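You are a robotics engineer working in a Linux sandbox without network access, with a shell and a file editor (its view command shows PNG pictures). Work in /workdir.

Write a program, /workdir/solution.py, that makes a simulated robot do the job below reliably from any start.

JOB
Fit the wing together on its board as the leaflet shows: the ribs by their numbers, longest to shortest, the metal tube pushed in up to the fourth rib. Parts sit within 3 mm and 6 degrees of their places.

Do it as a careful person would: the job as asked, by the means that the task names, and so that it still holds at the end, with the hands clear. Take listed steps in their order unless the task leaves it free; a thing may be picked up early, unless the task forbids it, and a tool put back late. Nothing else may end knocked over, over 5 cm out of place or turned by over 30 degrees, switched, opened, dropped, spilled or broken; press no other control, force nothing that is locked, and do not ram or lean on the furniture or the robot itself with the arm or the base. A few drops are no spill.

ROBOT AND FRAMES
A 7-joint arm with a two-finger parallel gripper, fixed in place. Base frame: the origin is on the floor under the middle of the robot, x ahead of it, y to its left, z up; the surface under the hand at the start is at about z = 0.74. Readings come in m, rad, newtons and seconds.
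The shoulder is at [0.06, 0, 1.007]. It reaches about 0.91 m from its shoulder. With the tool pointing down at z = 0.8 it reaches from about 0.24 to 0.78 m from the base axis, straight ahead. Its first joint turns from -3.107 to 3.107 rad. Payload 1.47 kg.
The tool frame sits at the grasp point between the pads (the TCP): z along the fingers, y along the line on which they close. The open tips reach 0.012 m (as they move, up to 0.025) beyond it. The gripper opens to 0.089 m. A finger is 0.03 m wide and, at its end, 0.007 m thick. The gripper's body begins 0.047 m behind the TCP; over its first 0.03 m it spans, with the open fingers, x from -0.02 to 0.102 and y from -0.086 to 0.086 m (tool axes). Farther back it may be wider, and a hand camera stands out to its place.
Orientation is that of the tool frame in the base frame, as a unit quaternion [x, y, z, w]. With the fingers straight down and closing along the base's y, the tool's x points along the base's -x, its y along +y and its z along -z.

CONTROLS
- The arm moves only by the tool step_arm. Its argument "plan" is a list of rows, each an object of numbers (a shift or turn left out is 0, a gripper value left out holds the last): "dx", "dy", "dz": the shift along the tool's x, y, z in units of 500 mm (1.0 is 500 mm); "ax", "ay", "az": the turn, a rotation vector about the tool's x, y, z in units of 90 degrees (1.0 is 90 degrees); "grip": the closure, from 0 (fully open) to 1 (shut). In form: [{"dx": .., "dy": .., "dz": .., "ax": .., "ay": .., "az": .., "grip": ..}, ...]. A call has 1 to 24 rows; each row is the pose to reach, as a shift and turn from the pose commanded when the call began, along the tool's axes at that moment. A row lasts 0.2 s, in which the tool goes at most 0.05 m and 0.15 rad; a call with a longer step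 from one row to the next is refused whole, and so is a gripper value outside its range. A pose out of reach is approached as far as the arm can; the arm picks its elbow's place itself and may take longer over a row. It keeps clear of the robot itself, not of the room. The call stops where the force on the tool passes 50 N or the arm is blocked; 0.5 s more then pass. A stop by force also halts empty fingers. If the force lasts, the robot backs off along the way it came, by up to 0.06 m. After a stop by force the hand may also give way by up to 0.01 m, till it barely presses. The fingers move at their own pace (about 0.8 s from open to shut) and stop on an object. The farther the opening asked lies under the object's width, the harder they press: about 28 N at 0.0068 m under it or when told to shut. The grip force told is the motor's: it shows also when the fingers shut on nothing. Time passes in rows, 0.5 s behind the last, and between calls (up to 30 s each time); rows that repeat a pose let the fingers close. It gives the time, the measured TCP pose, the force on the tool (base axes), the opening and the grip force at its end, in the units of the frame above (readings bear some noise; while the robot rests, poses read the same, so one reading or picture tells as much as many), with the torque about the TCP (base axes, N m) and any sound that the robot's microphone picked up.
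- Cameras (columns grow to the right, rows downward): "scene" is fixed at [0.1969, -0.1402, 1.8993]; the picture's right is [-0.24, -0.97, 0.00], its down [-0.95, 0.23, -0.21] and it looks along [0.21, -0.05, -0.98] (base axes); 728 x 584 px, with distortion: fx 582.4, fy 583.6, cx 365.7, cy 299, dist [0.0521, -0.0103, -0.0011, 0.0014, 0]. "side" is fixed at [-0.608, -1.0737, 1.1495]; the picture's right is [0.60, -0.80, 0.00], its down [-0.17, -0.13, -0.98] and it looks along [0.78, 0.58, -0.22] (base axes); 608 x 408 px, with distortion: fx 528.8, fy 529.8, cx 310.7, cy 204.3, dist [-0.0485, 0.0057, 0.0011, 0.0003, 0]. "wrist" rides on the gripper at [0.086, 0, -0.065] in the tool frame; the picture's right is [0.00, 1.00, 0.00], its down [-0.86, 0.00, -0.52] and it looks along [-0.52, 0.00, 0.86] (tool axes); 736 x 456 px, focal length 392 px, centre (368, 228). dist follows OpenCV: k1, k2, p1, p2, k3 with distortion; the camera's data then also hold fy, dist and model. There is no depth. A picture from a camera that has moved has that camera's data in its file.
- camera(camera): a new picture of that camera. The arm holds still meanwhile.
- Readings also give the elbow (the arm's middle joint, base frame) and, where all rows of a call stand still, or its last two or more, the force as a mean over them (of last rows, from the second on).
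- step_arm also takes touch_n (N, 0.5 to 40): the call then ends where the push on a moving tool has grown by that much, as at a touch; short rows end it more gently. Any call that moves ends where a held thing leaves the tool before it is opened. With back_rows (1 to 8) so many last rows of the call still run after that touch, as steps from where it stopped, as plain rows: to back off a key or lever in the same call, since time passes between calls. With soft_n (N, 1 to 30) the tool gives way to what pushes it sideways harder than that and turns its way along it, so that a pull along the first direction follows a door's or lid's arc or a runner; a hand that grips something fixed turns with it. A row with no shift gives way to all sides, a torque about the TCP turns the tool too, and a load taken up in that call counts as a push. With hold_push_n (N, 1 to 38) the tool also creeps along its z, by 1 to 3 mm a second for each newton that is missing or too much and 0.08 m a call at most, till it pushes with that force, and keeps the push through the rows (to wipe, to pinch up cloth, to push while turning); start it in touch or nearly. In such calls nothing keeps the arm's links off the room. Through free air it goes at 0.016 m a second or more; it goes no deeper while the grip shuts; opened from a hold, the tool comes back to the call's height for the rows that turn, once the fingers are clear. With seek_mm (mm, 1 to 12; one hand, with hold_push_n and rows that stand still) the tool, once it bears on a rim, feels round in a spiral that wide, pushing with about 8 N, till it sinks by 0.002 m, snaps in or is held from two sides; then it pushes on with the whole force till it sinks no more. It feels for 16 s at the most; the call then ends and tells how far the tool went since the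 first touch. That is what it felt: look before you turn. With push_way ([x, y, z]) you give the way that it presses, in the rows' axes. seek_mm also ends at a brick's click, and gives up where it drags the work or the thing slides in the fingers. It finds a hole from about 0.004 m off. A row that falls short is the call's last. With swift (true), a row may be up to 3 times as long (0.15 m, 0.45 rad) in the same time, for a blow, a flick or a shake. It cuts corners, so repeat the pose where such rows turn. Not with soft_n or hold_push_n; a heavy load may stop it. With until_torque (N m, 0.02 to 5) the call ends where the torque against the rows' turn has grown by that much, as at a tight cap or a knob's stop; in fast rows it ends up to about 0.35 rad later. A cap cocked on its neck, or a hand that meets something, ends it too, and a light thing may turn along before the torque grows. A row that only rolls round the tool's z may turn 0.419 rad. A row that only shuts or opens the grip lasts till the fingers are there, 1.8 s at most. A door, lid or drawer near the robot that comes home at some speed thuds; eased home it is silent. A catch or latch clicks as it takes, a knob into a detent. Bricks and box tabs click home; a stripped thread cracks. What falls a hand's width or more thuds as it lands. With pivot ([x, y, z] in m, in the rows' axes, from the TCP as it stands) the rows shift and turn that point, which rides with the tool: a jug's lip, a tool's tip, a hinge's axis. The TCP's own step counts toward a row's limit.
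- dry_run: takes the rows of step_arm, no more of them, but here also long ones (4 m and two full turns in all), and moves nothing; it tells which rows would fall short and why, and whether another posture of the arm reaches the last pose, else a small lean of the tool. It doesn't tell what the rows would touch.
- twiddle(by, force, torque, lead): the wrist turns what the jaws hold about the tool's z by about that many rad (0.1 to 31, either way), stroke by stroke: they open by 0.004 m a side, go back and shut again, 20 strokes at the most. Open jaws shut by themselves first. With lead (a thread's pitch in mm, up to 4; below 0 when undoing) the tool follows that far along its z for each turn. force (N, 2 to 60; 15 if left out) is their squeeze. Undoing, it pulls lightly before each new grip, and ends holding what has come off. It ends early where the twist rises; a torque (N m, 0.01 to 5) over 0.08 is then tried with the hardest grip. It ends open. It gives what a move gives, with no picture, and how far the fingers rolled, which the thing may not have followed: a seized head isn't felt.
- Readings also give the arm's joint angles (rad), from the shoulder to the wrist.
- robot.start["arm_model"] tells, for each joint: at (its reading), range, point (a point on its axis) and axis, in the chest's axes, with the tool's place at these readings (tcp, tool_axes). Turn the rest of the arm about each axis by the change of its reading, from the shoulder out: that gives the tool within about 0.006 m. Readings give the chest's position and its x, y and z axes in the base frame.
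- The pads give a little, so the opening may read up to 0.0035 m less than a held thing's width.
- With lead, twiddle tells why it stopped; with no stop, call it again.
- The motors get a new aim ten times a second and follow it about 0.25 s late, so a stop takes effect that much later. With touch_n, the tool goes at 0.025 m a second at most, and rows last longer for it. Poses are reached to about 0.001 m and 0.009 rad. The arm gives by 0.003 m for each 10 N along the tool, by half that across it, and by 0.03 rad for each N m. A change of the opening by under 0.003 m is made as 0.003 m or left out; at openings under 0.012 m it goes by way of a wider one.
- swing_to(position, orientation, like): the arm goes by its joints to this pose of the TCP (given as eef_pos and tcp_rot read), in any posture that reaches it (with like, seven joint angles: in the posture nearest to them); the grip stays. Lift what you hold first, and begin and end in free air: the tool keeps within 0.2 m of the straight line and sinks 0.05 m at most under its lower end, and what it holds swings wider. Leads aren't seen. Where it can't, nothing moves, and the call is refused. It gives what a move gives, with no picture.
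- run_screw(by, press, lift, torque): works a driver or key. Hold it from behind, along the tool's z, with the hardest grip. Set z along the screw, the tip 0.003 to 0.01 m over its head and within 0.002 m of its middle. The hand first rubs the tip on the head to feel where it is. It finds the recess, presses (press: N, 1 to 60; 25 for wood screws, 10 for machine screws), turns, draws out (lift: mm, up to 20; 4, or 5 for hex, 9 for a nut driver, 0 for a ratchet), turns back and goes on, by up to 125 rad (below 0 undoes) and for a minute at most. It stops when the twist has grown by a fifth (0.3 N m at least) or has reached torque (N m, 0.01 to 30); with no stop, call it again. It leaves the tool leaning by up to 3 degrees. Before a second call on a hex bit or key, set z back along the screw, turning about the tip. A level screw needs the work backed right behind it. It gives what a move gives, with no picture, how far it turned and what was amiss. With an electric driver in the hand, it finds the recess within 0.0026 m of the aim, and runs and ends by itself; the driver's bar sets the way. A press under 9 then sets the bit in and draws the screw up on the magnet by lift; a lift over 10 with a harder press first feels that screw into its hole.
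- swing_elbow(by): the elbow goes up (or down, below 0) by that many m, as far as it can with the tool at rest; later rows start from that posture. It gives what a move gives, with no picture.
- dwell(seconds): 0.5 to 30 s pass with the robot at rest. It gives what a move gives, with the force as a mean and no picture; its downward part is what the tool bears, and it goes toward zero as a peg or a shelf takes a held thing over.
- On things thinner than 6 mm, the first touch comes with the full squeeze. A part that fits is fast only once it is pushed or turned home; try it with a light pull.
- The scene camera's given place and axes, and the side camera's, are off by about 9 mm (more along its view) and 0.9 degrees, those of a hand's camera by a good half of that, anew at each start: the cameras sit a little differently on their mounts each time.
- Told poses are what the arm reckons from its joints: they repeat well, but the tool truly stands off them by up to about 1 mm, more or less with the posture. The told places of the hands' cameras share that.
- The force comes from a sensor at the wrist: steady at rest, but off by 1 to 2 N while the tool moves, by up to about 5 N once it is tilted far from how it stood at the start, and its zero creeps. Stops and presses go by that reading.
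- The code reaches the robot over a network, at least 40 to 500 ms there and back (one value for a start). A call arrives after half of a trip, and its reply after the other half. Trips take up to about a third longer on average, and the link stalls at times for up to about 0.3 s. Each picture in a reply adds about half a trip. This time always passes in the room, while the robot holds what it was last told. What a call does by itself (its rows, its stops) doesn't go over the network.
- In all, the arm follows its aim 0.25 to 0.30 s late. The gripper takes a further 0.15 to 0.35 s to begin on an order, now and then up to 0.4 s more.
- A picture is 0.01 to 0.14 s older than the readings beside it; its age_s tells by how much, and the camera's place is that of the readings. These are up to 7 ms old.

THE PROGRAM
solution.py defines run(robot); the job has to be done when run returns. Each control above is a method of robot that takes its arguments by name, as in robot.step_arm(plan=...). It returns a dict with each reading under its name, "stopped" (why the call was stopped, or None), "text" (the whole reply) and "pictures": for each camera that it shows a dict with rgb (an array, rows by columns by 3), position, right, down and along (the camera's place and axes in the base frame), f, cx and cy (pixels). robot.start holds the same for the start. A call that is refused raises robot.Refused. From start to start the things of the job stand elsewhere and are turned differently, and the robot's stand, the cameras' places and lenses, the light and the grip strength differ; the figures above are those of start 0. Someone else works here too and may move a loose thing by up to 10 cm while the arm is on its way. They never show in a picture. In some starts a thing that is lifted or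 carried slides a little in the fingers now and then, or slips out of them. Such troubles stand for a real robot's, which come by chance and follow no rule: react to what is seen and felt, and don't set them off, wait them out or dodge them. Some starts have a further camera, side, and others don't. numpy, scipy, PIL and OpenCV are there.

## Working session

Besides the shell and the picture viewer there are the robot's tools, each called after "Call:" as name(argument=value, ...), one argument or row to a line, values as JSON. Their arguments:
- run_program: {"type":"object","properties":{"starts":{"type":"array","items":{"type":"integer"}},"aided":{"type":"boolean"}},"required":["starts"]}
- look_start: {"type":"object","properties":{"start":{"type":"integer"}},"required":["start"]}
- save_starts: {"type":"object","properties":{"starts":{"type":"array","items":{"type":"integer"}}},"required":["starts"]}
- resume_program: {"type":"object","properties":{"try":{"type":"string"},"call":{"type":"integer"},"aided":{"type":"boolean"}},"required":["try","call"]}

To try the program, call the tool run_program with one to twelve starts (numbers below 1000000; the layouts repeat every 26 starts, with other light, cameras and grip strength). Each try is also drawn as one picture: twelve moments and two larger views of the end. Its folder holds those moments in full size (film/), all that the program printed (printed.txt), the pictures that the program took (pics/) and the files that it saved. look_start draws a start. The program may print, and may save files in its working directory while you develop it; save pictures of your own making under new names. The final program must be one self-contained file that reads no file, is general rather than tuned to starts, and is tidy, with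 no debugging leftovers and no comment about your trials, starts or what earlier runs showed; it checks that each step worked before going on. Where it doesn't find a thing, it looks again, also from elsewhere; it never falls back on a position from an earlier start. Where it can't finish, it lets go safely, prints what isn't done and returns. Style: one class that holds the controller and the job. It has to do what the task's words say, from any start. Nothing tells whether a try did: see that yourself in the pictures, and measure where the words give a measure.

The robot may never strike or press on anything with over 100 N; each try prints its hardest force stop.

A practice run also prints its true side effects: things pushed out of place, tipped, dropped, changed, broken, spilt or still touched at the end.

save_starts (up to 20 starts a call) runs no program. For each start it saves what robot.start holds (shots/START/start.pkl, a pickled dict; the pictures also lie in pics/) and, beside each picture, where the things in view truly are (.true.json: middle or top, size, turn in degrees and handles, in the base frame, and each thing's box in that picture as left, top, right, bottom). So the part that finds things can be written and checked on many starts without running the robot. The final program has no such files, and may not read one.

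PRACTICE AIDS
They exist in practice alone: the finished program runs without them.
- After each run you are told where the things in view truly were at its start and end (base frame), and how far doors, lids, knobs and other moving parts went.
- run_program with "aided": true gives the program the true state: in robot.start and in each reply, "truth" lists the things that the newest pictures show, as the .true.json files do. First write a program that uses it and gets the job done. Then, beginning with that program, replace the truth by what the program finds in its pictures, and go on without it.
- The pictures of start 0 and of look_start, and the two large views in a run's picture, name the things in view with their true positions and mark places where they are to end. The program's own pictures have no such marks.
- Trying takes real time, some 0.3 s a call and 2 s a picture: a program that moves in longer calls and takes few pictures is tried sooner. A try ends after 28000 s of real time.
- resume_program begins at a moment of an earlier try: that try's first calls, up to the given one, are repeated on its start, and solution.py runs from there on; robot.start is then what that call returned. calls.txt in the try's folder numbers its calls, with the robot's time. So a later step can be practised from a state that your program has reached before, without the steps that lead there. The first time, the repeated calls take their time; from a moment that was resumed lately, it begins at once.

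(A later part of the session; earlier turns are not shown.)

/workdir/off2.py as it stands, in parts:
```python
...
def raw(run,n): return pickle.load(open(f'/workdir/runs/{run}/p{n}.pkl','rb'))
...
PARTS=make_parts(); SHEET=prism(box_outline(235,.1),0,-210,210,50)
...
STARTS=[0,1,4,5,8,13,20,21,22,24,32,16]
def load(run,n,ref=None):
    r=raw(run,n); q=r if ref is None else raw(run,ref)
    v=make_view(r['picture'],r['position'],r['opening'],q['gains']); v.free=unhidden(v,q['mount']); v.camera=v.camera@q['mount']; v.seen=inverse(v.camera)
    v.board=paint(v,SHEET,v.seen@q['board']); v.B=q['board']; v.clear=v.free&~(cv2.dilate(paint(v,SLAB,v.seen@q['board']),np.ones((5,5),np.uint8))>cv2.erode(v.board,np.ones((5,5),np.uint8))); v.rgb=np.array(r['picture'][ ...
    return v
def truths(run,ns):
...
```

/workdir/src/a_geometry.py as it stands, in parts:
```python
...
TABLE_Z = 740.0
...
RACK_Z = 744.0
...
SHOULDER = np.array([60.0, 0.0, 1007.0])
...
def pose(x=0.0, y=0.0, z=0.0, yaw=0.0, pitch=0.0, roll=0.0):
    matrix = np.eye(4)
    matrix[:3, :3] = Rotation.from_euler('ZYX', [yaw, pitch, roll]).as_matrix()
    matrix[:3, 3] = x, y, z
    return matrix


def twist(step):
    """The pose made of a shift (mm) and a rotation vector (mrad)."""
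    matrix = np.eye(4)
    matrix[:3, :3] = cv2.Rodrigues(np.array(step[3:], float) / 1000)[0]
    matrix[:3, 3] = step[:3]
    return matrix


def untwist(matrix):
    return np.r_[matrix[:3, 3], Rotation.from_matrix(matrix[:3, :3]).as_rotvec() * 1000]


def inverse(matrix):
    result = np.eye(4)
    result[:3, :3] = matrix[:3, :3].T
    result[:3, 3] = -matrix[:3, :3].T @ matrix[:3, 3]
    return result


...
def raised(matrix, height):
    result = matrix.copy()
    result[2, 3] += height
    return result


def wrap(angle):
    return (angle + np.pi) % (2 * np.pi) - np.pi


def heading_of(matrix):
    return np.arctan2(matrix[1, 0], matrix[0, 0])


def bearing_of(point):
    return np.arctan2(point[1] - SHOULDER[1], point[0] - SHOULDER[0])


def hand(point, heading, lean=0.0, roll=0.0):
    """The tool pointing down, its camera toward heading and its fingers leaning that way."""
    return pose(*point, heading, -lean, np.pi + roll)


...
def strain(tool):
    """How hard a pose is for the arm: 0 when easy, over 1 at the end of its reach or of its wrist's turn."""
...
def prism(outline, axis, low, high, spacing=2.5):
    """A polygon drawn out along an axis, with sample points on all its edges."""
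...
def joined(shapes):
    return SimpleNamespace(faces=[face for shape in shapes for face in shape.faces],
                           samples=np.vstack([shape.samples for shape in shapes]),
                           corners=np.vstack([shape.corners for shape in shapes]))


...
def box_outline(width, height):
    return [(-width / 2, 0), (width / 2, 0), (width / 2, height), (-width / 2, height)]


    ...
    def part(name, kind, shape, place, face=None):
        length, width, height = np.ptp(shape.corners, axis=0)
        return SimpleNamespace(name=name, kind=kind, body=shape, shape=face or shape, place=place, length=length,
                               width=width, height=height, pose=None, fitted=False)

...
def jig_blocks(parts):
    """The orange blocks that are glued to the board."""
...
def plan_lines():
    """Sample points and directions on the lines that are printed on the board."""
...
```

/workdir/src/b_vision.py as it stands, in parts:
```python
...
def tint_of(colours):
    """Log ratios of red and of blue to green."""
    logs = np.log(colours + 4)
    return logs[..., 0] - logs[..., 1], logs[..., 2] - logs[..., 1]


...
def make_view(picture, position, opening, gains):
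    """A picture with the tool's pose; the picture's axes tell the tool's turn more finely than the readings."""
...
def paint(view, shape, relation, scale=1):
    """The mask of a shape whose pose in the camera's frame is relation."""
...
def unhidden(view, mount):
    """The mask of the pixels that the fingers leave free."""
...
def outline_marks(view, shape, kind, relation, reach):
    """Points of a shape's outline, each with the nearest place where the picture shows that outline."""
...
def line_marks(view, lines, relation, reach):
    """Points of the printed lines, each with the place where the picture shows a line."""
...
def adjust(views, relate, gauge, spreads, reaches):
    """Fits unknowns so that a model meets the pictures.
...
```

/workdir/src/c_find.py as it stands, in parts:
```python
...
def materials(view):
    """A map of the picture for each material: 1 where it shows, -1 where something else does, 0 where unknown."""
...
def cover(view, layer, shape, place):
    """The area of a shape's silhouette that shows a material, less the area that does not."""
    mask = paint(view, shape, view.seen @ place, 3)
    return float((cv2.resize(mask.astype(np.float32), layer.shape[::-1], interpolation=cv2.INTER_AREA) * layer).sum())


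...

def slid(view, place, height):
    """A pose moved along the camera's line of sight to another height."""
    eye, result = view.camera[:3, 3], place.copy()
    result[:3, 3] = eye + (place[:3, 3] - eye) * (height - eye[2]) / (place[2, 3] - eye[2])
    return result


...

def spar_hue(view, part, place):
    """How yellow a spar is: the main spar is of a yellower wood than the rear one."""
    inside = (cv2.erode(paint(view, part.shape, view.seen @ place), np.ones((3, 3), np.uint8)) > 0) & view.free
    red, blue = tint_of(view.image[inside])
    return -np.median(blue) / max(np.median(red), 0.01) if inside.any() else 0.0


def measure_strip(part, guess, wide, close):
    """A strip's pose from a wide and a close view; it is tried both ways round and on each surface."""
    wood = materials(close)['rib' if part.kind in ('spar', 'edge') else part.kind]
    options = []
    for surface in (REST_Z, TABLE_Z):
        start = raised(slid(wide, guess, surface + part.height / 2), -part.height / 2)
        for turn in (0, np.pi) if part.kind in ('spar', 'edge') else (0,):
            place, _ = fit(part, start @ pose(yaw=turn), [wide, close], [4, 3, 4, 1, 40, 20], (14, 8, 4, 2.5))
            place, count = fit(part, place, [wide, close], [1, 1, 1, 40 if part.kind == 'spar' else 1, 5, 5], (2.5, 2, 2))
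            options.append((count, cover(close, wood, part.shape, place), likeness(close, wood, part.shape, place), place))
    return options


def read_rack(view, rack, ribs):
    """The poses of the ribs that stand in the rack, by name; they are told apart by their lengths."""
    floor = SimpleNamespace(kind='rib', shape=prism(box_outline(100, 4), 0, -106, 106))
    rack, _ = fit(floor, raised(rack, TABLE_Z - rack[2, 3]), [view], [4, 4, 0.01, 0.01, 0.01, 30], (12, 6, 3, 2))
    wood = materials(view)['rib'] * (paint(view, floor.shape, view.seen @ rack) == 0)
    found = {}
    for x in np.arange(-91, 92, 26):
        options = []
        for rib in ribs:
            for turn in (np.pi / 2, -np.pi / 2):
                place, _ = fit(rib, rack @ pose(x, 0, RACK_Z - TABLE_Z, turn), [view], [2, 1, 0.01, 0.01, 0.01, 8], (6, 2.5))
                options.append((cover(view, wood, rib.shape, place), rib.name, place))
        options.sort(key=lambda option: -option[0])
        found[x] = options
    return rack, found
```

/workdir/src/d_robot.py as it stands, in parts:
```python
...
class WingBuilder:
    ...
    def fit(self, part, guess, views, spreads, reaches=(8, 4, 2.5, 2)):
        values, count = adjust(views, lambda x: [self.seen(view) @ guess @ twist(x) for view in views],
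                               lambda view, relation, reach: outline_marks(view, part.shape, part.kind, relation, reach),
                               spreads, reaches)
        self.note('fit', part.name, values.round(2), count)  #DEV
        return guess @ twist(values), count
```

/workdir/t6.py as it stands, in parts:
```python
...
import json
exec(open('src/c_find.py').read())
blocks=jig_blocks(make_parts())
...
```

View /workdir/v/a.png

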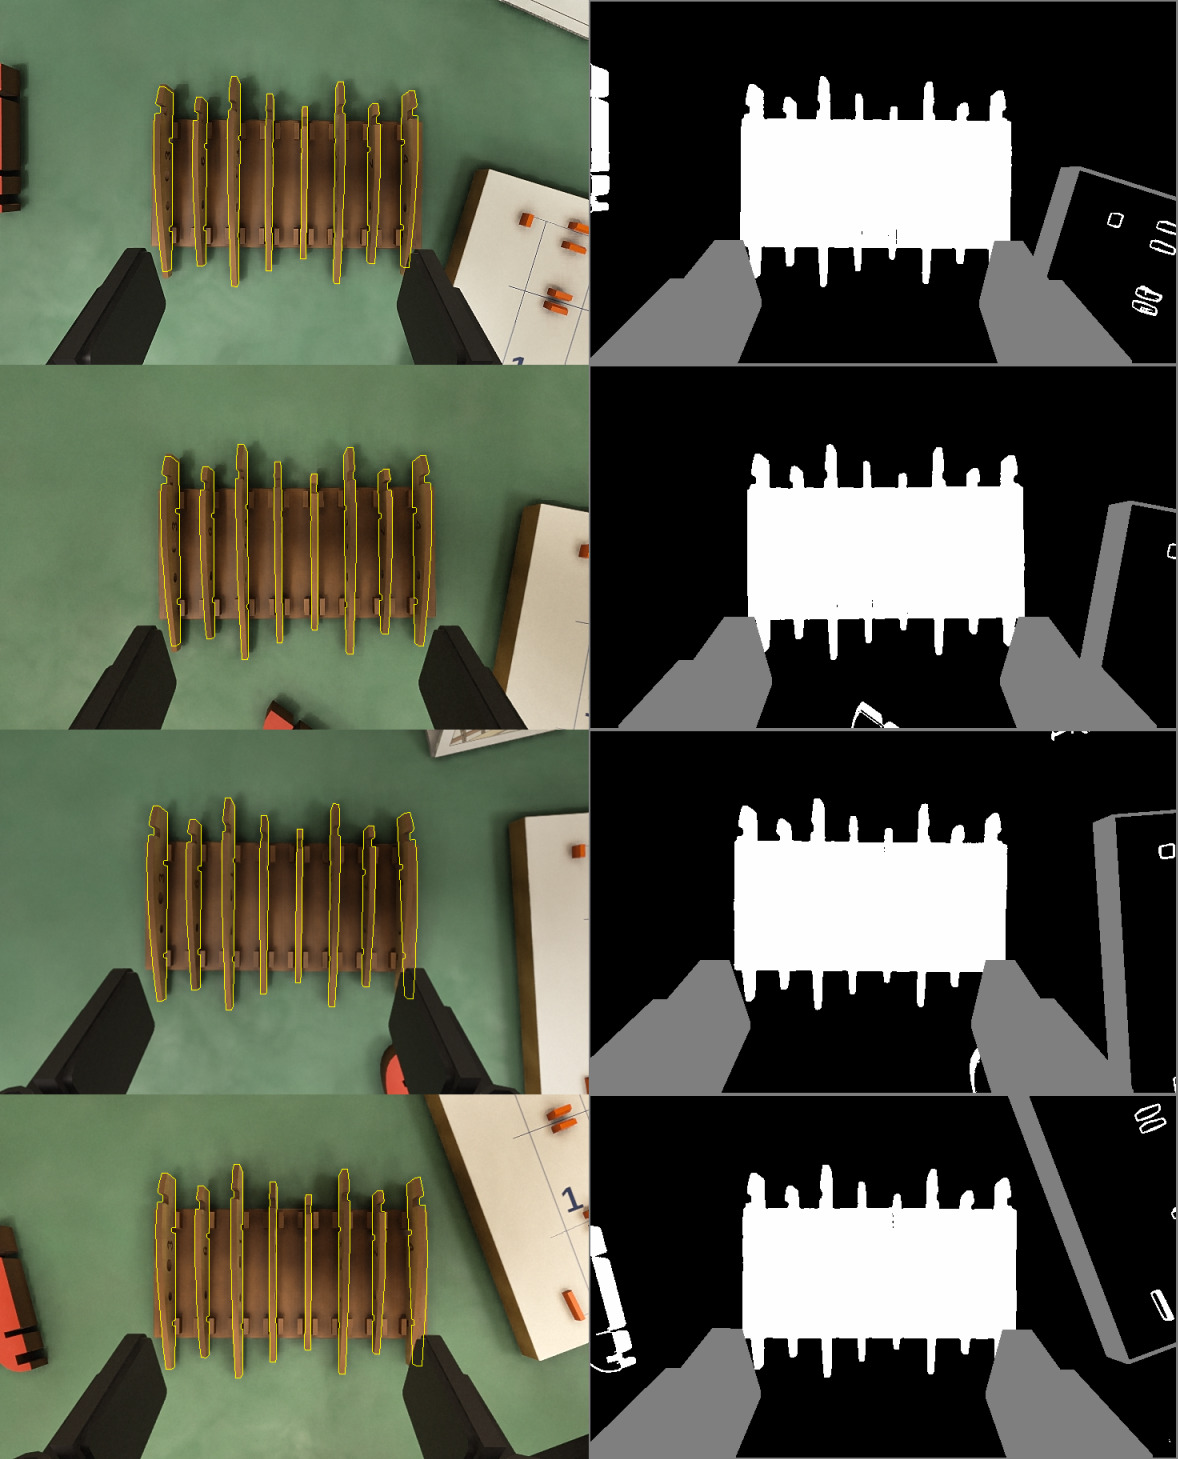

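```bash
cd /workdir && grep -h "calibrated" runs/010_start*/printed.txt | cut -c1-170; cat > t12.py <<'E'
from off2 import *
import sys
LINES=plan_lines(); JIG=joined(jig_blocks(PARTS))
def bm(view,relation,reach):
    marks=line_marks(view,LINES,relation,reach),outline_marks(view,JIG,'block',relation,reach)
    return [np.vstack(p) for p in zip(*marks)]
for s in (22,0,8,21):
    run=f'010_start{s}'; q=raw(run,9); B=q['board'].copy(); B[2,3]=760
    tb=[t for n in (8,9,10) for t in raw(run,n)['truth'] if t['name']=='building board'][0]
    vs=[]
    for n in range(1,8):
        r=raw(run,n); v=make_view(r['picture'],r['position'],r['opening'],q['gains']); v.free=unhidden(v,np.eye(4)); v.board=v.free; vs.append(v)
    at=lambda x:B@twist([*x[6:9],0,0,x[9]])
    for zs in (3,0.1):
        x,c=adjust(vs,lambda x:[inverse(v.camera@twist(x[:6]))@at(x) for v in vs],bm,[10,10,10,15,15,15,10,10,zs,20],(30,20,12,6,3,2))
        per=[]
        for v in vs:
            y,k=adjust([v],lambda y:[inverse(v.camera@twist(x[:6]))@at(x)@twist(y)],bm,[2,2,2,.1,.1,4],(4,2,2)); per.append(f'({y[0]:.1f},{y[1]:.1f},{y[2]:.1f},{y[5]:.0f})')
        print(s,x.round(1),c,(at(x)[:2,3]-np.array(tb['centre'][:2])*1000).round(1),' '.join(per))
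E
python t12.py
```

```text
[32] calibrated [  0.66  -4.45  -0.86  -2.57  -1.94 -13.9   -0.26   3.15  -0.8   26.86] 6015 [ 424.87 -150.02  759.2 ] -89.96
[31] calibrated [-4.13  0.32 10.06 -1.52 -0.37 -6.15 -3.66 -1.22 -0.74 -0.37] 5183 [425.11  -0.34 759.26] -90.02
[29] calibrated [ 0.43  4.87  5.88  2.24 -2.69  9.87 -1.72 -5.31 -0.78  1.66] 4861 [441.29 300.66 759.22] -44.9
[31] calibrated [ 2.88 -4.94 -1.52  1.47 -4.76  2.72  0.68  5.03 -0.2   0.57] 5885 [406.58 265.44 759.8 ] -44.97
[32] calibrated [-0.38 -2.41 -0.33  9.08 -5.14  0.93 -3.06  5.57  0.39 -0.1 ] 5824 [371.23 371.33 760.39] -45.01
[34] calibrated [ 7.71  2.35 -3.49 -6.85  7.28 -0.65 11.36 -3.5  -0.06 -0.75] 6080 [441.8  300.25 759.94] -45.04
[29] calibrated [ 0.14 -1.84  2.48  0.58 12.77 -4.15  4.12  1.47 -1.2   0.91] 5442 [405.96 264.71 758.8 ] -44.95
[32] calibrated [-0.87 -0.57  5.44  6.28  2.79  0.48 -0.99  1.49 -0.2  -0.05] 5208 [425.19   0.   759.8 ] -90.0
[33] calibrated [ 3.86  1.83 -1.73 -1.62 -2.15 -4.21  1.63 -2.49 -0.85 -0.34] 6126 [425.16  -0.31 759.15] -90.02
[32] calibrated [ 4.83 -0.33 -5.64  3.2   0.63 -4.01  3.1   2.22  0.51 -0.18] 6124 [406.28 335.93 760.51] -45.01
[33] calibrated [-3.13  3.58 -5.42  0.65 -3.65 -2.75 -5.9  -2.58  0.21 -0.59] 5223 [477.3  336.19 760.21] -45.03
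[30] calibrated [ 0.66  0.55  3.08 -5.49  7.03  0.36  3.49 -2.8  -0.31 -0.06] 5340 [335.83 335.9  759.69] -45.0
22 [ 0.1 -1.8  2.5  0.6 12.8 -4.2 -0.   0.  -1.2 -0. ] 5442 [-1.  -0.3] (-0.0,0.1,0.5,1) (-0.1,-0.0,0.3,1) (-0.2,-0.1,-0.1,-3) (0.3,0.1,0.0,-2) (0.2,-0.1,-0.0,0) (-0.2,0.0,-0.1,0) (0.1,0.1,-0.2,1)
22 [ 0.1 -1.   1.5  2.  12.7 -3.9 -0.  -0.  -0.1 -0.3] 5441 [-1.1 -0.3] (-0.0,0.0,0.4,1) (-0.1,0.0,0.3,1) (-0.2,-0.1,-0.1,-3) (0.3,0.1,-0.0,-1) (0.2,-0.1,-0.0,0) (-0.2,0.1,-0.1,0) (0.1,0.1,-0.3,0)
0 [  0.7  -4.5  -0.9  -2.6  -1.9 -13.9   0.    0.   -0.8   0. ] 6015 [-0.1 -0. ] (0.1,0.0,-0.1,0) (-0.1,-0.0,0.0,0) (0.1,-0.1,-0.1,-0) (0.0,0.1,0.1,-1) (-0.0,-0.1,0.0,-0) (-0.2,0.0,-0.0,-0) (0.1,0.1,-0.0,0)
0 [  0.7  -4.   -1.5  -1.9  -1.9 -13.8  -0.   -0.   -0.1  -0.1] 6015 [-0.1 -0. ] (0.1,-0.0,-0.1,0) (-0.1,-0.0,0.0,0) (0.1,-0.1,-0.1,-0) (0.0,0.1,0.0,-1) (-0.0,-0.1,0.0,-0) (-0.2,0.0,0.0,-0) (0.1,0.1,-0.0,0)
8 [ 0.7  0.6  3.1 -5.5  7.   0.4 -0.   0.  -0.3  0. ] 5339 [-0.2 -0.1] (-0.0,-0.0,-0.1,0) (-0.2,0.1,0.2,0) (-0.2,-0.1,-0.1,0) (0.2,0.0,-0.1,-0) (0.1,0.0,0.1,-0) (-0.2,0.1,-0.0,-1) (0.1,0.0,0.1,0)
8 [ 0.7  0.7  2.8 -5.2  7.   0.4 -0.  -0.  -0.  -0. ] 5330 [-0.2 -0.1] (-0.0,-0.0,-0.1,0) (-0.2,0.1,0.2,0) (-0.2,-0.1,-0.1,0) (0.2,0.0,-0.1,-0) (0.1,0.0,0.1,-0) (-0.2,0.1,-0.0,-1) (0.1,0.0,0.1,0)
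21 [ 7.7  2.3 -3.5 -6.8  7.3 -0.7  0.   0.  -0.1  0. ] 6081 [-0.2 -0.7] (-0.0,-0.1,0.1,-0) (-0.1,0.1,0.2,0) (-0.1,0.1,0.0,0) (-0.1,-0.1,-0.4,-0) (0.1,0.1,-0.0,0) (-0.0,-0.0,-0.1,0) (0.0,-0.0,0.2,0)
21 [ 7.7  2.4 -3.5 -6.8  7.3 -0.6 -0.  -0.  -0.  -0. ] 6086 [-0.2 -0.7] (-0.0,-0.1,0.1,-0) (-0.1,0.1,0.2,0) (-0.1,0.1,0.0,0) (-0.1,-0.1,-0.4,-0) (0.1,0.1,-0.0,0) (-0.0,-0.0,-0.1,0) (0.0,-0.0,0.2,0)
```

```bash
cd /workdir && cat > t13.py <<'E'
from off2 import *
for s in STARTS:
    run=f'010_start{s}'; TT=truths(run,range(8,19)); out=[]
    for i,n in ((0,11),(1,12),(2,13),(3,14),(12,15),(14,16)):
        p=PARTS[i]; T=TT[p.name]@pose(-1 if i<2 else 0); v=load(run,n)
        F,c=fit(p,T,[v],[4,4,.01,.01,60 if (i==0 and s in(8,24)) else .01,20],(10,6,3,2))
        G,c=fit(p,T,[v],[4,4,4,.01,60 if (i==0 and s in(8,24)) else .01,20],(10,6,3,2))
        e=untwist(inverse(T)@F); g=untwist(inverse(T)@G); sg=1 if abs(wrap(heading_of(T)-heading_of(v.B)-np.pi/2))<np.pi/2 else -1
        out.append(f"({sg*e[0]:4.1f},{sg*e[1]:4.1f},{e[5]:3.0f}|{g[2]:4.1f})")
    print(f'{s:2d}',' '.join(out))
E
python t13.py
```

```text
 0 ( 0.6, 0.5,  7|-0.5) (-0.3,-0.1, -4|-0.0) ( 0.0,-0.4,  7|-0.9) ( 0.1,-0.2,  7|-0.6) ( 0.2, 0.0,  7|-5.4) (-1.0,-0.4,  5|-1.9)
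 1 (-0.5,-1.0, -4|-0.7) (-0.0,-0.2, -5|-0.4) (-0.3,-0.6, -5|-0.7) (-0.6,-0.4, -5|-0.4) ( 0.4,-0.7, -5|-1.8) ( 0.8,-0.4, -9|-1.9)
 4 (-0.5, 0.5,  7| 0.5) (-0.5, 0.5,  8| 0.8) ( 0.1,-0.3,  8| 0.3) (-0.1,-0.5,  9| 0.3) ( 0.5,-0.3,  7| 0.7) ( 0.3, 0.1,-11|-1.8)
 5 ( 0.5,-0.1,  3| 0.3) ( 0.2,-0.7, -2| 0.4) ( 0.0,-0.8,  2|-0.0) ( 0.1,-0.6,  2| 0.1) ( 0.3,-1.2,  2|-1.0) ( 1.3, 0.4,  5|-1.3)
 8 (-0.7,-0.4, -1|-0.6) ( 0.3,-0.4, -7|-0.3) ( 0.1, 0.2,  8|-0.8) ( 0.2,-0.1,  8|-0.2) (-0.2, 0.6,  8|-5.4) (-0.8,-0.2,  7|-1.9)
13 (-0.8, 0.9, -5|-0.5) (-0.2, 1.1, -4|-0.4) (-0.1, 1.1, -5|-1.1) (-0.9,-0.2, -7|-1.1) (-0.5, 0.8, -4|-0.4) ( 0.6, 1.0, -4|-2.5)
20 (-0.6,-0.2,  0| 0.6) ( 0.2, 0.7,  0| 0.3) ( 0.1,-0.3, -5|-0.0) (-0.3, 0.6, -6| 0.5) (-0.6, 0.2, -5|-2.4) (-0.5,-0.5, -3|-0.9)
21 (-0.2, 0.1, -1|-0.3) (-0.8,-0.2, -1| 0.1) (-0.5, 0.7,  6|-0.3) (-0.2, 0.5, -2| 0.0) (-0.5, 0.6,  0|-1.2) (-0.8,-0.2, -6|-1.2)
22 (-0.9,-1.0,  1|-2.8) (-0.5,-0.8, -7|-2.2) ( 0.4,-1.4, -6|-3.4) ( 0.9, 2.9, -3|-3.2) ( 1.4, 2.5, -5|-5.7) ( 1.1, 4.9,-11|-4.6)
24 ( 0.3, 0.1, -1|-0.5) ( 0.3, 0.2,  6| 0.4) ( 0.5,-0.0,  6|-0.1) ( 0.8, 0.2,  6|-0.2) (-0.0, 0.7,  6| 0.4) (-0.2, 0.7,-17|-0.7)
32 (-0.2,-0.7,  1|-0.7) (-0.2,-0.9,  2|-0.6) ( 0.4,-0.5,  1|-1.0) ( 0.8,-0.6,  1|-0.7) ( 0.2,-0.5,  2|-0.4) (-1.2,-0.8,  5|-1.9)
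16 (-0.3, 0.2, -3|-0.2) ( 0.1, 0.1,  7|-0.3) ( 0.4, 0.2, -3|-0.3) ( 0.2, 0.3, -4|-0.3) ( 0.7, 0.5, -3| 0.0) (-1.0,-0.6,  1|-1.9)
```

```bash
cd /workdir && python - <<'E'
import re
s=open('src/c_find.py').read()
s=s[:s.index('def slid(')]
s+='''def spar_hue(view, part, place):
    """How yellow a spar is: the main spar is of a yellower wood than the rear one."""
    inside = (cv2.erode(paint(view, part.shape, view.seen @ place), np.ones((3, 3), np.uint8)) > 0) & view.free
    red, blue = tint_of(view.image[inside])
    return -np.median(blue) / max(np.median(red), 0.01) if inside.any() else 0.0


def slid(view, place, height):
    """A pose moved along the camera's line of sight to another height."""
    eye, result = view.camera[:3, 3], place.copy()
    result[:3, 3] = eye + (place[:3, 3] - eye) * (height - eye[2]) / (place[2, 3] - eye[2])
    return result


def measure_strip(part, guess, views, surfaces):
    """A strip's pose from a wide and a close view; it is tried both ways round and on each surface."""
    options = []
    for surface in surfaces:
        start = raised(slid(views[0], guess, surface + part.height / 2), -part.height / 2)
        for turn in (0, np.pi) if part.kind in ('spar', 'edge') else (0,):
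            if part.kind in ('spar', 'edge'):
                place, _ = fit(part, start @ pose(yaw=turn), views, [4, 3, 4, 1, 40, 20], (14, 8, 4, 2.5))
                options.append(fit(part, place, views[1:], [2, 1, 1, 40 if part.kind == 'spar' else 1, 5, 5], (3, 2, 2)))
            else:
                options.append(fit(part, start, views[1:], [4, 4, 0.01, 0.01, 0.01, 20], (14, 8, 4, 2.5, 2)))
    return max(options, key=lambda option: option[1])[0]


def read_rack(views, rack, ribs):
    """The ribs that stand in the rack, each with its pose; they are told apart by their lengths."""
    floor = SimpleNamespace(kind='rib', shape=prism(box_outline(100, 4), 0, -106, 106))
    rack, _ = fit(floor, raised(rack, TABLE_Z - rack[2, 3]), views, [4, 4, 0.01, 0.01, 0.01, 30], (12, 6, 3, 2))
    layers = [materials(view)['rib'] * (paint(view, floor.shape, view.seen @ rack) == 0) for view in views]
    scores, places = np.zeros((2, 8, len(ribs))), {}
    for way, slot_number, number in np.ndindex(scores.shape):
        guess = rack @ pose(26 * slot_number - 91, 0, RACK_Z - TABLE_Z, (way - 0.5) * np.pi)
        place, _ = fit(ribs[number], guess, views, [2, 1, 0.01, 0.01, 0.01, 8], (6, 2.5))
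        places[way, slot_number, number] = place
        scores[way, slot_number, number] = sum(cover(view, layer, ribs[number].shape, place)
                                               for view, layer in zip(views, layers))
    scores[scores.max(2).sum(1).argmax()] += 40
    found = []
    for slot_number in range(8):
        way, number = np.unravel_index(scores[:, slot_number].argmax(), (2, len(ribs)))
        if scores[way, slot_number, number] > 150:
            found.append((ribs[number], places[way, slot_number, number]))
    return found
'''
open('src/c_find.py','w').write(s)
E
cat > t14.py <<'E'
from off2 import *
from itertools import product
L=pickle.load(open('layouts.pkl','rb'))
def TP(x,p):
    yaw=np.radians(x['yaw'])+(np.pi/2 if p.kind in('rib','tip') else 0)
    return pose(x['centre'][0]*1000,x['centre'][1]*1000,x['foot_top_z'][0]*1000,yaw)
for k in range(26):
    b=L[k]['building board']; B=pose(b['centre'][0]*1000,b['centre'][1]*1000,760,np.radians(b['yaw'])); out=[]
    for p in PARTS:
        x=L[k].get({'tube':'joiner tube','tip block':'wing tip block'}.get(p.name,p.name))
        if x is None: out.append(p.name+'?'); continue
        T=TP(x,p); best=None
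        offs={'spar':(0,40,80,105,-80,-105),'edge':(0,-30,30,-105,105),'carbon':(0,44,-44,88,-88),'rib':(0,),'tip':(0,),'tube':(-30,)}[p.kind]
        for o,turn,lean,roll,rev in product(offs,(0,np.pi),(0,.17,-.17,.35,-.35),(0,.1,-.1,.2,-.2,.3,-.3),(0,np.pi) if p.kind in('tube','carbon') else (0,)):
            G=hand((o,0,4+15*abs(np.sin(lean))),turn,lean)@pose(z=-24.5)
            a=strain(T@pose(yaw=rev,roll=roll)@G); c=strain(B@p.place@G)
            cost=3*(a+c)+abs(o)/150+4*abs(lean)+8*abs(roll)
            if best is None or cost<best[0]: best=(cost,a,c,o,turn,lean,roll)
        if best[0]>0.9: out.append(f"{p.name}: s{best[1]:.1f}/{best[2]:.1f} o{best[3]} l{best[5]} r{best[6]} z{T[2,3]:.0f};")
    if out: print(k,*out)
E
python t14.py
```

```text
0 rear spar: s0.0/0.0 o-105 l0.35 r-0.1 z740;Traceback (most recent call last):
  File "/workdir/t14.py", line 8, in <module>
    b=L[k]['building board']; B=pose(b['centre'][0]*1000,b['centre'][1]*1000,760,np.radians(b['yaw'])); out=[]
      ~~~~^^^^^^^^^^^^^^^^^^
KeyError: 'building board'
```

```bash
cd /workdir && sed -i "s/b=L\[k\]\['building board'\]; B=pose(b\['centre'\]\[0\]\*1000,b\['centre'\]\[1\]\*1000,760,np.radians(b\['yaw'\]))/b=L[k].get('building board',L[0]['building board']); B=pose(b['centre'][0]*1000,b['centre'][1]*1000,760,np.radians(b['yaw']))/; s/out.append(p.name+'?'); continue/continue/" t14.py && python t14.py
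```

```text
0 rear spar: s0.0/0.0 o-105 l0.35 r-0.1 z740;
3 rib 1: s0.0/0.0 o0 l0.17 r0.1 z744; rib 3: s0.1/0.0 o0 l0.17 r0.3 z744; rib 6: s0.0/0.0 o0 l0.17 r0.2 z744; tip block: s0.0/1.0 o0 l0 r0 z740;
4 tip block: s0.3/0.0 o0 l-0.35 r0 z740; tube: s0.0/0.0 o-30 l0.17 r0 z751;
5 rib 3: s0.2/0.0 o0 l0.17 r0 z744; tube: s0.0/0.0 o-30 l0.35 r0 z751;
6 tip block: s0.1/0.0 o0 l-0.17 r0 z740;
8 rib 1: s0.1/0.0 o0 l0 r0.1 z744; rib 3: s0.1/0.0 o0 l0 r0.3 z744; rib 6: s0.1/0.0 o0 l0 r0.2 z744; tip block: s0.0/0.9 o0 l0 r0 z740;
9 rib 1: s0.0/0.0 o0 l0.35 r0 z744; rib 3: s0.0/0.0 o0 l0.35 r0.2 z744; rib 6: s0.0/0.0 o0 l0.35 r0.1 z744;
10 leading edge: s0.1/0.0 o105 l0.17 r0 z740;
13 tube: s0.0/0.0 o-30 l0.35 r0 z751;
14 rib 3: s0.0/0.0 o0 l0.17 r0.1 z744;
16 rib 1: s0.0/0.0 o0 l0.17 r0.1 z744; rib 3: s0.0/0.0 o0 l0.17 r0.3 z744; rib 6: s0.0/0.0 o0 l0.17 r0.2 z744;
17 rib 3: s0.0/0.0 o0 l0 r0.2 z744; rib 6: s0.0/0.0 o0 l0 r0.1 z744;
20 rear spar: s0.1/0.0 o-105 l0 r0 z740;
21 leading edge: s0.2/0.0 o105 l0 r0.2 z740;
25 tube: s0.0/0.0 o-30 l-0.17 r-0.2 z751;
```

```bash
cd /workdir && python - <<'E'
from off2 import *
L=pickle.load(open('layouts.pkl','rb'))
for k in (3,8,9,16,17,14):
    x=L[k]['rib 3']; yaw=np.radians(x['yaw'])+np.pi/2
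    T=pose(x['centre'][0]*1000,x['centre'][1]*1000,744,yaw)
    print(k,x['centre'],x['size'],x['yaw'],'r',np.hypot(*(T[:2,3]-SHOULDER[:2])).round(),'bearing',np.degrees(bearing_of(T[:3,3])).round())
    for turn in (0,np.pi):
        print('   ',[ [round(float(600+40*np.sqrt(strain(T@pose(roll=r)@hand((o,0,9),turn,l)@pose(z=-24.5)))) ) for l in (-.5,-.35,-.17,0,.17,.35,.5)] for o,r in ((0,0),(0,.1),(0,-.1))])
E
```

```text
3 [0.133, 0.77, 0.756] [0.004, 0.144, 0.025] -68.0 r 773.0 bearing 85.0
    [[768, 746, 720, 698, 678, 660, 648], [747, 723, 696, 673, 653, 637, 627], [790, 770, 745, 723, 703, 684, 671]]
    [[648, 660, 678, 698, 720, 746, 768], [627, 637, 653, 673, 696, 723, 747], [671, 684, 703, 723, 745, 770, 790]]
8 [0.09, 0.761, 0.756] [0.004, 0.144, 0.025] -70.0 r 762.0 bearing 88.0
    [[746, 727, 705, 686, 670, 656, 647], [724, 703, 679, 660, 644, 632, 625], [769, 751, 731, 712, 696, 681, 671]]
    [[647, 656, 670, 686, 705, 727, 746], [625, 632, 644, 660, 679, 703, 724], [671, 681, 696, 712, 731, 751, 769]]
9 [0.03, 0.765, 0.756] [0.004, 0.144, 0.025] -55.0 r 766.0 bearing 92.0
    [[771, 746, 716, 690, 666, 644, 630], [751, 724, 693, 667, 643, 623, 609], [792, 768, 740, 714, 690, 667, 651]]
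    [[630, 644, 666, 690, 716, 746, 771], [609, 623, 643, 667, 693, 724, 751], [651, 667, 690, 714, 740, 768, 792]]
16 [0.268, 0.74, 0.756] [0.004, 0.144, 0.025] -81.0 r 769.0 bearing 74.0
    [[758, 737, 713, 693, 675, 659, 649], [736, 714, 689, 668, 650, 635, 627], [781, 761, 739, 719, 701, 684, 672]]
    [[649, 659, 675, 693, 713, 737, 758], [627, 635, 650, 668, 689, 714, 736], [672, 684, 701, 719, 739, 761, 781]]
17 [0.643, 0.442, 0.756] [0.004, 0.144, 0.025] -118.0 r 732.0 bearing 37.0
    [[722, 701, 677, 656, 638, 622, 612], [700, 677, 652, 631, 613, 600, 600], [744, 725, 702, 682, 664, 647, 635]]
    [[612, 622, 638, 656, 677, 701, 722], [600, 600, 613, 631, 652, 677, 700], [635, 647, 664, 682, 702, 725, 744]]
14 [0.578, 0.509, 0.756] [0.004, 0.144, 0.025] -97.0 r 726.0 bearing 44.0
    [[742, 714, 681, 650, 623, 600, 600], [724, 694, 659, 629, 602, 600, 600], [762, 735, 702, 673, 645, 619, 600]]
    [[600, 600, 623, 650, 681, 714, 742], [600, 600, 602, 629, 659, 694, 724], [600, 619, 645, 673, 702, 735, 762]]
```

```bash
cd /workdir && awk '/===== main spar/,/===== rear spar/' runs/009_start11/printed.txt | cut -c1-250; awk '/===== tube/,0' runs/009_start11/printed.txt | cut -c1-230 | head -40; grep PLACED runs/009_start11/printed.txt | cut -c1-100
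```

```text
[31] ===== main spar
[31] truth {'name': 'main spar', 'centre': [0.421, -0.297, 0.759], 'size': [0.334, 0.004, 0.014], 'yaw': -1.0, 'tilt': 0, 'foot_top_z': [0.752, 0.766]}
   ~32.7 at [419.6  55.3 850. ] h90 e[ 0.2 -0.2 -0.2  0.   2.8  1.4] F[0.1, 0.2, 0.2] M[-0.05, 0.01, 0.0] o88.8 g0.1  
   ~35.5 at [ 421.5 -270.8  886.4] h89 e[-0.2 -0.5 -0.3  1.9  2.3 -0.4] F[0.1, 0.4, -0.1] M[-0.06, 0.01, -0.01] o88.8 g0.1  
   #pic 8 e[ 0.2 -0.4 -0.3  0.6  2.7 -1.3] j[-0.901, 0.066, 0.243, 2.204, 0.031, 0.906, -2.232]
[37] fit main spar [-0.81 -0.21  0.3   0.05 -0.14  3.7 ] 279
   ~41.0 at [ 430.2 -297.3  825.9] h-1 e[-0.2 -0.1 -0.   2.   3.8 -1.8] F[0.1, 0.6, 0.3] M[-0.11, 0.0, 0.0] o13.7 g0.1  
   ~42.8 at [ 430.2 -297.3  825.9] h-1 e[ 0.1  0.4  0.3 -2.   1.9 -1.8] F[-0.1, 0.4, 0.0] M[-0.07, -0.02, -0.01] o13.7 g0.1 swing 
   #pic 9 e[ 0.   0.5  0.7 -0.2  0.5 -1.3] j[-0.124, 0.267, -0.564, 2.201, 0.213, 0.724, -0.819]
[44] fit main spar [ 0.44 -0.28  0.   -0.   -0.    0.28] 137
   ~44.9 at [ 420.6 -297.5  810.9] h-1 e[-0.4 -0.3  0.2 -0.  -0.1  0.5] F[-0.2, 0.5, -0.2] M[-0.06, -0.02, 0.0] o13.7 g0.1  
   ~46.8 at [ 420.6 -297.5  780.9] h-1 e[-0.3 -0.5  0.5 -0.1 -2.1 -1.5] F[0.1, 0.4, 0.0] M[-0.07, 0.02, 0.0] o13.7 g0.0 {'touch_n': 6} 
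   ~48.2 at [ 420.6 -297.5  780.9] h-1 e[-0.3 -0.4  0.4 -0.  -0.1 -1.5] F[0.1, 0.5, 0.1] M[-0.08, 0.02, 0.0] o4.1 g25.5  mean force: [0.13, 0.57, 0.07]
   ~49.5 at [ 420.6 -297.5  810.9] h-1 e[ 0.1  0.8 -0.3 -2.  -0.1 -1.5] F[0.0, 0.3, -0.1] M[-0.05, 0.0, 0.0] o4.1 g25.4  
   #pic 10 e[-0.   0.7  0.1  0.4 -0.4 -1.1] j[-0.143, 0.278, -0.55, 2.236, 0.229, 0.681, -0.843]
[51] fit main spar [-0.02  0.33  0.   -0.   -0.    1.16] 35
   ~54.6 at [465.5 -45.  812.2] h-90 e[ 0.6  0.6 -0.2  2.9  0.1  0.7] F[0.1, 0.7, 0.2] M[-0.1, 0.01, -0.01] o4.1 g25.5  
   #pic 11 e[ 0.2  0.5  0.1  1.9 -1.4 -0.5] j[0.202, 0.07, -0.311, 2.468, 0.038, 0.607, 1.431]
[56] board [ 0.08  0.08 -0.09 -0.09  0.42  0.38] 408
[56] fit main spar [-0.36  0.37 -0.    0.    0.    1.33] 69
   ~56.8 at [465.2 -45.5 805.1] h-90 e[-0.4 -0.2  0.1  0.1  0.6 -0.3] F[0.2, 0.3, 0.1] M[-0.05, 0.02, -0.01] o4.1 g25.8  
   ~60.3 at [465.2 -45.5 786.1] h-90 e[-0.2 -0.2 -2.4  3.   0.6 -0.3] F[0.1, 0.2, 0.2] M[-0.04, 0.03, 0.0] o4.1 g25.7 {'touch_n': 5} stopped in row 13: the force on the tool changed by as much as was asked; the commanded pose now lies on the row's li
[60] PLACED [-0.2 -0.2 -0.4  3.   0.6 -0.3] [0.1 0.2 0.2]
   #pic 12 e[-0.2 -0.2  0.   2.2 -0.8 -0.7] j[0.195, 0.138, -0.3, 2.475, 0.08, 0.534, 1.4]
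   ~62.8 at [465.2 -45.5 788.5] h-90 e[-0.2 -0.2  0.   3.   0.6 -0.3] F[0.2, 0.1, 0.2] M[-0.02, 0.02, 0.0] o12.0 g0.0  mean force: [0.22, 0.19, 0.25]
   ~64.1 at [465.2 -45.5 833.5] h-90 e[-0.2  0.3  0.   3.   0.6 -0.3] F[-0.2, 0.4, 0.0] M[-0.05, -0.03, 0.0] o12.0 g0.0  
   #pic 13 e[-0.3  0.2  0.4  2.1 -0.9 -0.3] j[0.201, 0.016, -0.312, 2.452, 0.007, 0.674, 1.454]
[65] board [-0.15  0.04 -0.2  -0.08  0.57  0.02] 546
[65] fit main spar [-0.44  0.25  0.06  0.04 -0.   -0.04] 109
[65] ===== rear spar
[475] ===== tube
[475] truth {'name': 'joiner tube', 'centre': [0.418, -0.479, 0.756], 'size': [0.17, 0.008, 0.008], 'yaw': -1.0, 'tilt': 11, 'foot_top_z': [0.751, 0.761]}
   ~480.1 at [ 418.5 -452.8  886.4] h89 e[ 1.   0.1  0.3  1.9 -0.5 -3.3] F[-0.8, -0.4, -0.2] M[0.05, -0.12, -0.02] o88.3 g0.1  
   #pic 84 e[-0.1 -0.1  0.3  0.9  0.2 -2.4] j[-0.499, 0.517, -0.506, 1.641, 0.304, 1.103, -2.655]
[481] fit tube [ 0.12 -1.48 -0.31  0.    0.03 18.24] 34
   ~485.8 at [ 390.1 -480.5  821.5] h0 e[ 0.7  0.1 -0.5  2.   2.   0.8] F[-0.8, -0.9, 0.2] M[0.11, -0.11, 0.0] o17.5 g0.1  
   ~487.5 at [ 390.1 -480.5  821.5] h0 e[ 0.5  0.6 -0.3  4.  -2.   4.8] F[-0.5, -1.1, -0.1] M[0.14, -0.1, -0.01] o17.5 g0.2 swing 
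   #pic 85 e[ 0.4  0.4  0.2  5.7 -1.3  3.6] j[-0.958, 0.546, -0.014, 1.726, 0.012, 0.874, -0.974]
[489] fit tube [  0.     0.98  -0.    -0.    -0.   -30.92] 35
   ~489.6 at [ 380.1 -478.4  806.5] h-2 e[ 0.4 -0.4  0.   4.  -0.  -2.1] F[-0.5, -0.7, -0.4] M[0.08, -0.07, 0.01] o17.5 g0.0  
   ~491.5 at [ 380.1 -478.4  776.5] h-2 e[-0.  -0.6  0.1  4.  -2.  -2.1] F[-0.6, -0.6, -0.2] M[0.09, -0.11, -0.01] o17.5 g0.0 {'touch_n': 6} 
   ~492.9 at [ 380.1 -478.4  776.5] h-2 e[-0.  -0.7  0.1  4.  -0.  -2.1] F[-0.6, -0.5, -0.3] M[0.09, -0.1, 0.0] o7.9 g28.6  mean force: [-0.61, -0.62, -0.21]
   ~494.2 at [ 380.1 -478.4  806.5] h-2 e[ 0.1 -0.8 -0.3  6.  -2.1 -2.1] F[-0.5, -0.9, -0.6] M[0.12, -0.08, -0.02] o7.9 g27.7  
   #pic 86 e[ 0.2 -0.6 -0.2  5.3 -0.8 -1.9] j[-0.96, 0.545, -0.023, 1.775, 0.019, 0.826, -0.965]
[495] fit tube [ 1.14  0.75 -0.   -0.   -0.   -0.07] 26
   ~500.5 at [439.  240.7 812.7] h-90 e[-0.6  0.3  0.1 -1.2  0.  -4.3] F[-0.8, -0.8, -0.2] M[0.12, -0.11, -0.01] o7.9 g28.1  
   #pic 87 e[-0.3  0.  -0.2 -0.9 -2.2 -4.5] j[-0.19, 0.248, 0.756, 2.307, -0.276, 0.668, 2.334]
[502] board [0. 0. 0. 0. 0. 0.] 0
[502] fit tube [ -0.     1.65   0.    -0.     0.   -12.28] 10
   ~503.0 at [436.9 240.7 792.7] h-89 e[-0.4  0.1  0.4 -4.   0.  -0.5] F[-0.5, -0.7, -0.4] M[0.1, -0.09, -0.01] o7.7 g28.2  
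   ~503.9 at [436.9 237.7 792.7] h-89 e[-0.2 -0.2  0.1 -4.   0.  -0.5] F[-0.5, -0.7, -0.4] M[0.08, -0.08, -0.01] o7.7 g28.5  
   ~509.3 at [436.9 190.1 792.7] h-89 e[ 0.2 -0.6 -0.1 -4.   0.  -0.5] F[-0.4, -0.6, -0.4] M[0.08, -0.06, -0.02] o7.7 g28.1 {'touch_n': 4} 
   ~514.8 at [436.8 142.5 792.7] h-89 e[-0.2 -0.5  0.  -4.   0.   2.3] F[-0.6, -0.5, -0.5] M[0.09, -0.08, -0.03] o7.7 g27.5 {'touch_n': 4} 
   ~516.6 at [436.8 130.7 792.7] h-89 e[-0.2 -0.5  0.1 -4.   0.  -0.5] F[-0.5, -0.6, -0.5] M[0.08, -0.08, -0.01] o7.7 g28.0 {'touch_n': 4} 
[517] POKE 0 0 [-58.2  -1.3   0.1] [-0.5 -0.6 -0.5]
   #pic 88 e[-0.4 -0.5  0.1 -2.5 -1.7 -0.5] j[-0.375, 0.129, 0.695, 2.503, -0.161, 0.545, 2.009]
   ~519.1 at [436.8 130.7 792.7] h-89 e[-0.4 -0.5  0.1 -4.   0.  -0.5] F[-0.6, -0.6, -0.4] M[0.08, -0.09, 0.0] o17.5 g0.1  mean force: [-0.52, -0.67, -0.42]
   ~520.6 at [436.4 162.7 792.7] h-89 e[-0.4  0.2 -0.2 -1.2  0.  -0.5] F[-0.8, -0.8, -0.1] M[0.12, -0.13, -0.01] o17.5 g0.1  
   ~522.0 at [436.4 162.7 792.7] h-89 e[-0.4  0.3 -0.1 -1.2  0.  -0.5] F[-0.5, -0.8, -0.3] M[0.11, -0.08, -0.01] o7.7 g28.1  mean force: [-0.52, -0.87, -0.23]
   ~527.4 at [436.8 129.7 792.7] h-89 e[-2.8 -0.2 -0.8 -1.2  0.  -0.5] F[-0.3, 0.0, 0.1] M[0.11, -0.07, 0.01] o7.7 g28.1 {'touch_n': 4} stopped in row 22: the force on the tool changed by as much as was asked; the commanded pose n
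   ~528.6 at [436.8 132.5 792.7] h-89 e[ 0.1  0.1  0.3 -4.   0.  -0.5] F[-0.3, -0.7, -0.3] M[0.09, -0.04, -0.01] o17.5 g0.1  mean force: [-0.32, -0.56, -0.15]
   ~530.3 at [436.8 132.5 862.7] h-89 e[ 0.6 -0.3  0.1 -1.2  0.  -0.5] F[-0.8, -0.9, -0.4] M[0.12, -0.11, -0.01] o17.5 g0.1  
   #pic 89 e[ 0.1 -0.4  0.  -2.2 -1.9 -0.9] j[-0.429, -0.103, 0.764, 2.45, 0.103, 0.766, 1.815]
   ~536.2 at [434.3 -50.4 964.7] h-0 e[ 0.1  0.1  0.5  0.5 -2.9 -2.8] F[-0.4, -0.8, -0.5] M[0.09, -0.08, 0.02] o88.3 g0.0  
   #pic 90 e[ 0.1  0.2  0.5  1.3 -3.  -0.1] j[-0.197, -0.52, 0.042, 2.627, 0.098, 0.744, -0.22]
   ~541.2 at [435.2  81.5 841.6] h90 e[-0.3 -0.3  0.3  1.4 -4.2  2. ] F[-0.3, -0.6, -0.3] M[0.07, -0.05, -0.01] o88.3 g0.0  
   #pic 91 e[-0.5 -0.3 -0.  -0.6 -2.3  3.7] j[0.206, -0.077, 0.009, 2.527, -0.003, 0.691, -1.349]
   ~548.0 at [ 435.  -182.2  850. ] h-90 e[ 0.8  0.2 -0.2 -1.4 -1.4  2. ] F[-0.2, -0.6, -0.4] M[0.08, -0.04, -0.01] o88.3 g0.1  
   ~548.8 at [ 435.  -182.2  841.6] h-90 e[ 0.2  0.4  0.2 -1.4 -1.4  2. ] F[-0.4, -0.7, -0.4] M[0.08, -0.06, -0.01] o88.3 g0.1  
   #pic 92 e[ 0.2  0.2 -0.2 -0.4 -3.   1.2] j[-0.258, 0.024, -0.194, 2.41, 0.009, 0.709, 1.114]
[60] PLACED [-0.2 -0.2 -0.4  3.   0.6 -0.3] [0.1 0.2 0.2]
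[98] PLACED [-0.2  0.3 -0.4  1.3  0.9 -1.8] [0.1 0.2 0.3]
[137] PLACED [ 0.3 -0.2  0.7  0.8  0.3  0.5] [-1.  -0.3  3.5]
[176] PLACED [-0.5  0.1  2.2  2.4  0.4  0.2] [-0.6  0.3 -0.3]
[204] PLACED [ 0.2  0.2  0.  -6.  -2.3  2.8] [-0.6  0.  -0.2]
[230] PLACED [ 0.5  0.1  0.3 -0.4 -0.3 -3.6] [-0.6  0.4  0.2]
[257] PLACED [ 0.3 -0.   0.1  1.4 -0.1 -4.3] [-0.6  0.  -0.3]
[283] PLACED [ 0.5  0.3  0.2 -0.4  1.9  1.3] [-0.7 -0.3 -0.3]
[312] PLACED [ 0.8 -0.1 -0.   4.1  1.8 -0.6] [-1.2 -0.6  3.4]
[341] PLACED [ 0.2  0.3  0.  -1.9  1.9 -1.4] [-1.  -0.4  0.2]
[368] PLACED [-0.1  0.  -0.1  2.2  1.9 -2.6] [-0.9 -0.2  0.3]
[398] PLACED [-0.1  0.1 -0.  -1.8 -0.4  0.1] [-0.9 -0.6  0.1]
[432] PLACED [-0.2 -0.2 -5.4 -1.4  3.6 -0.1] [-0.6 -0.5 -0.6]
[461] PLACED [ -0.2  -0.7 -10.5  -4.3  -3.1   1.3] [-0.7 -0.5 -0.5]
```

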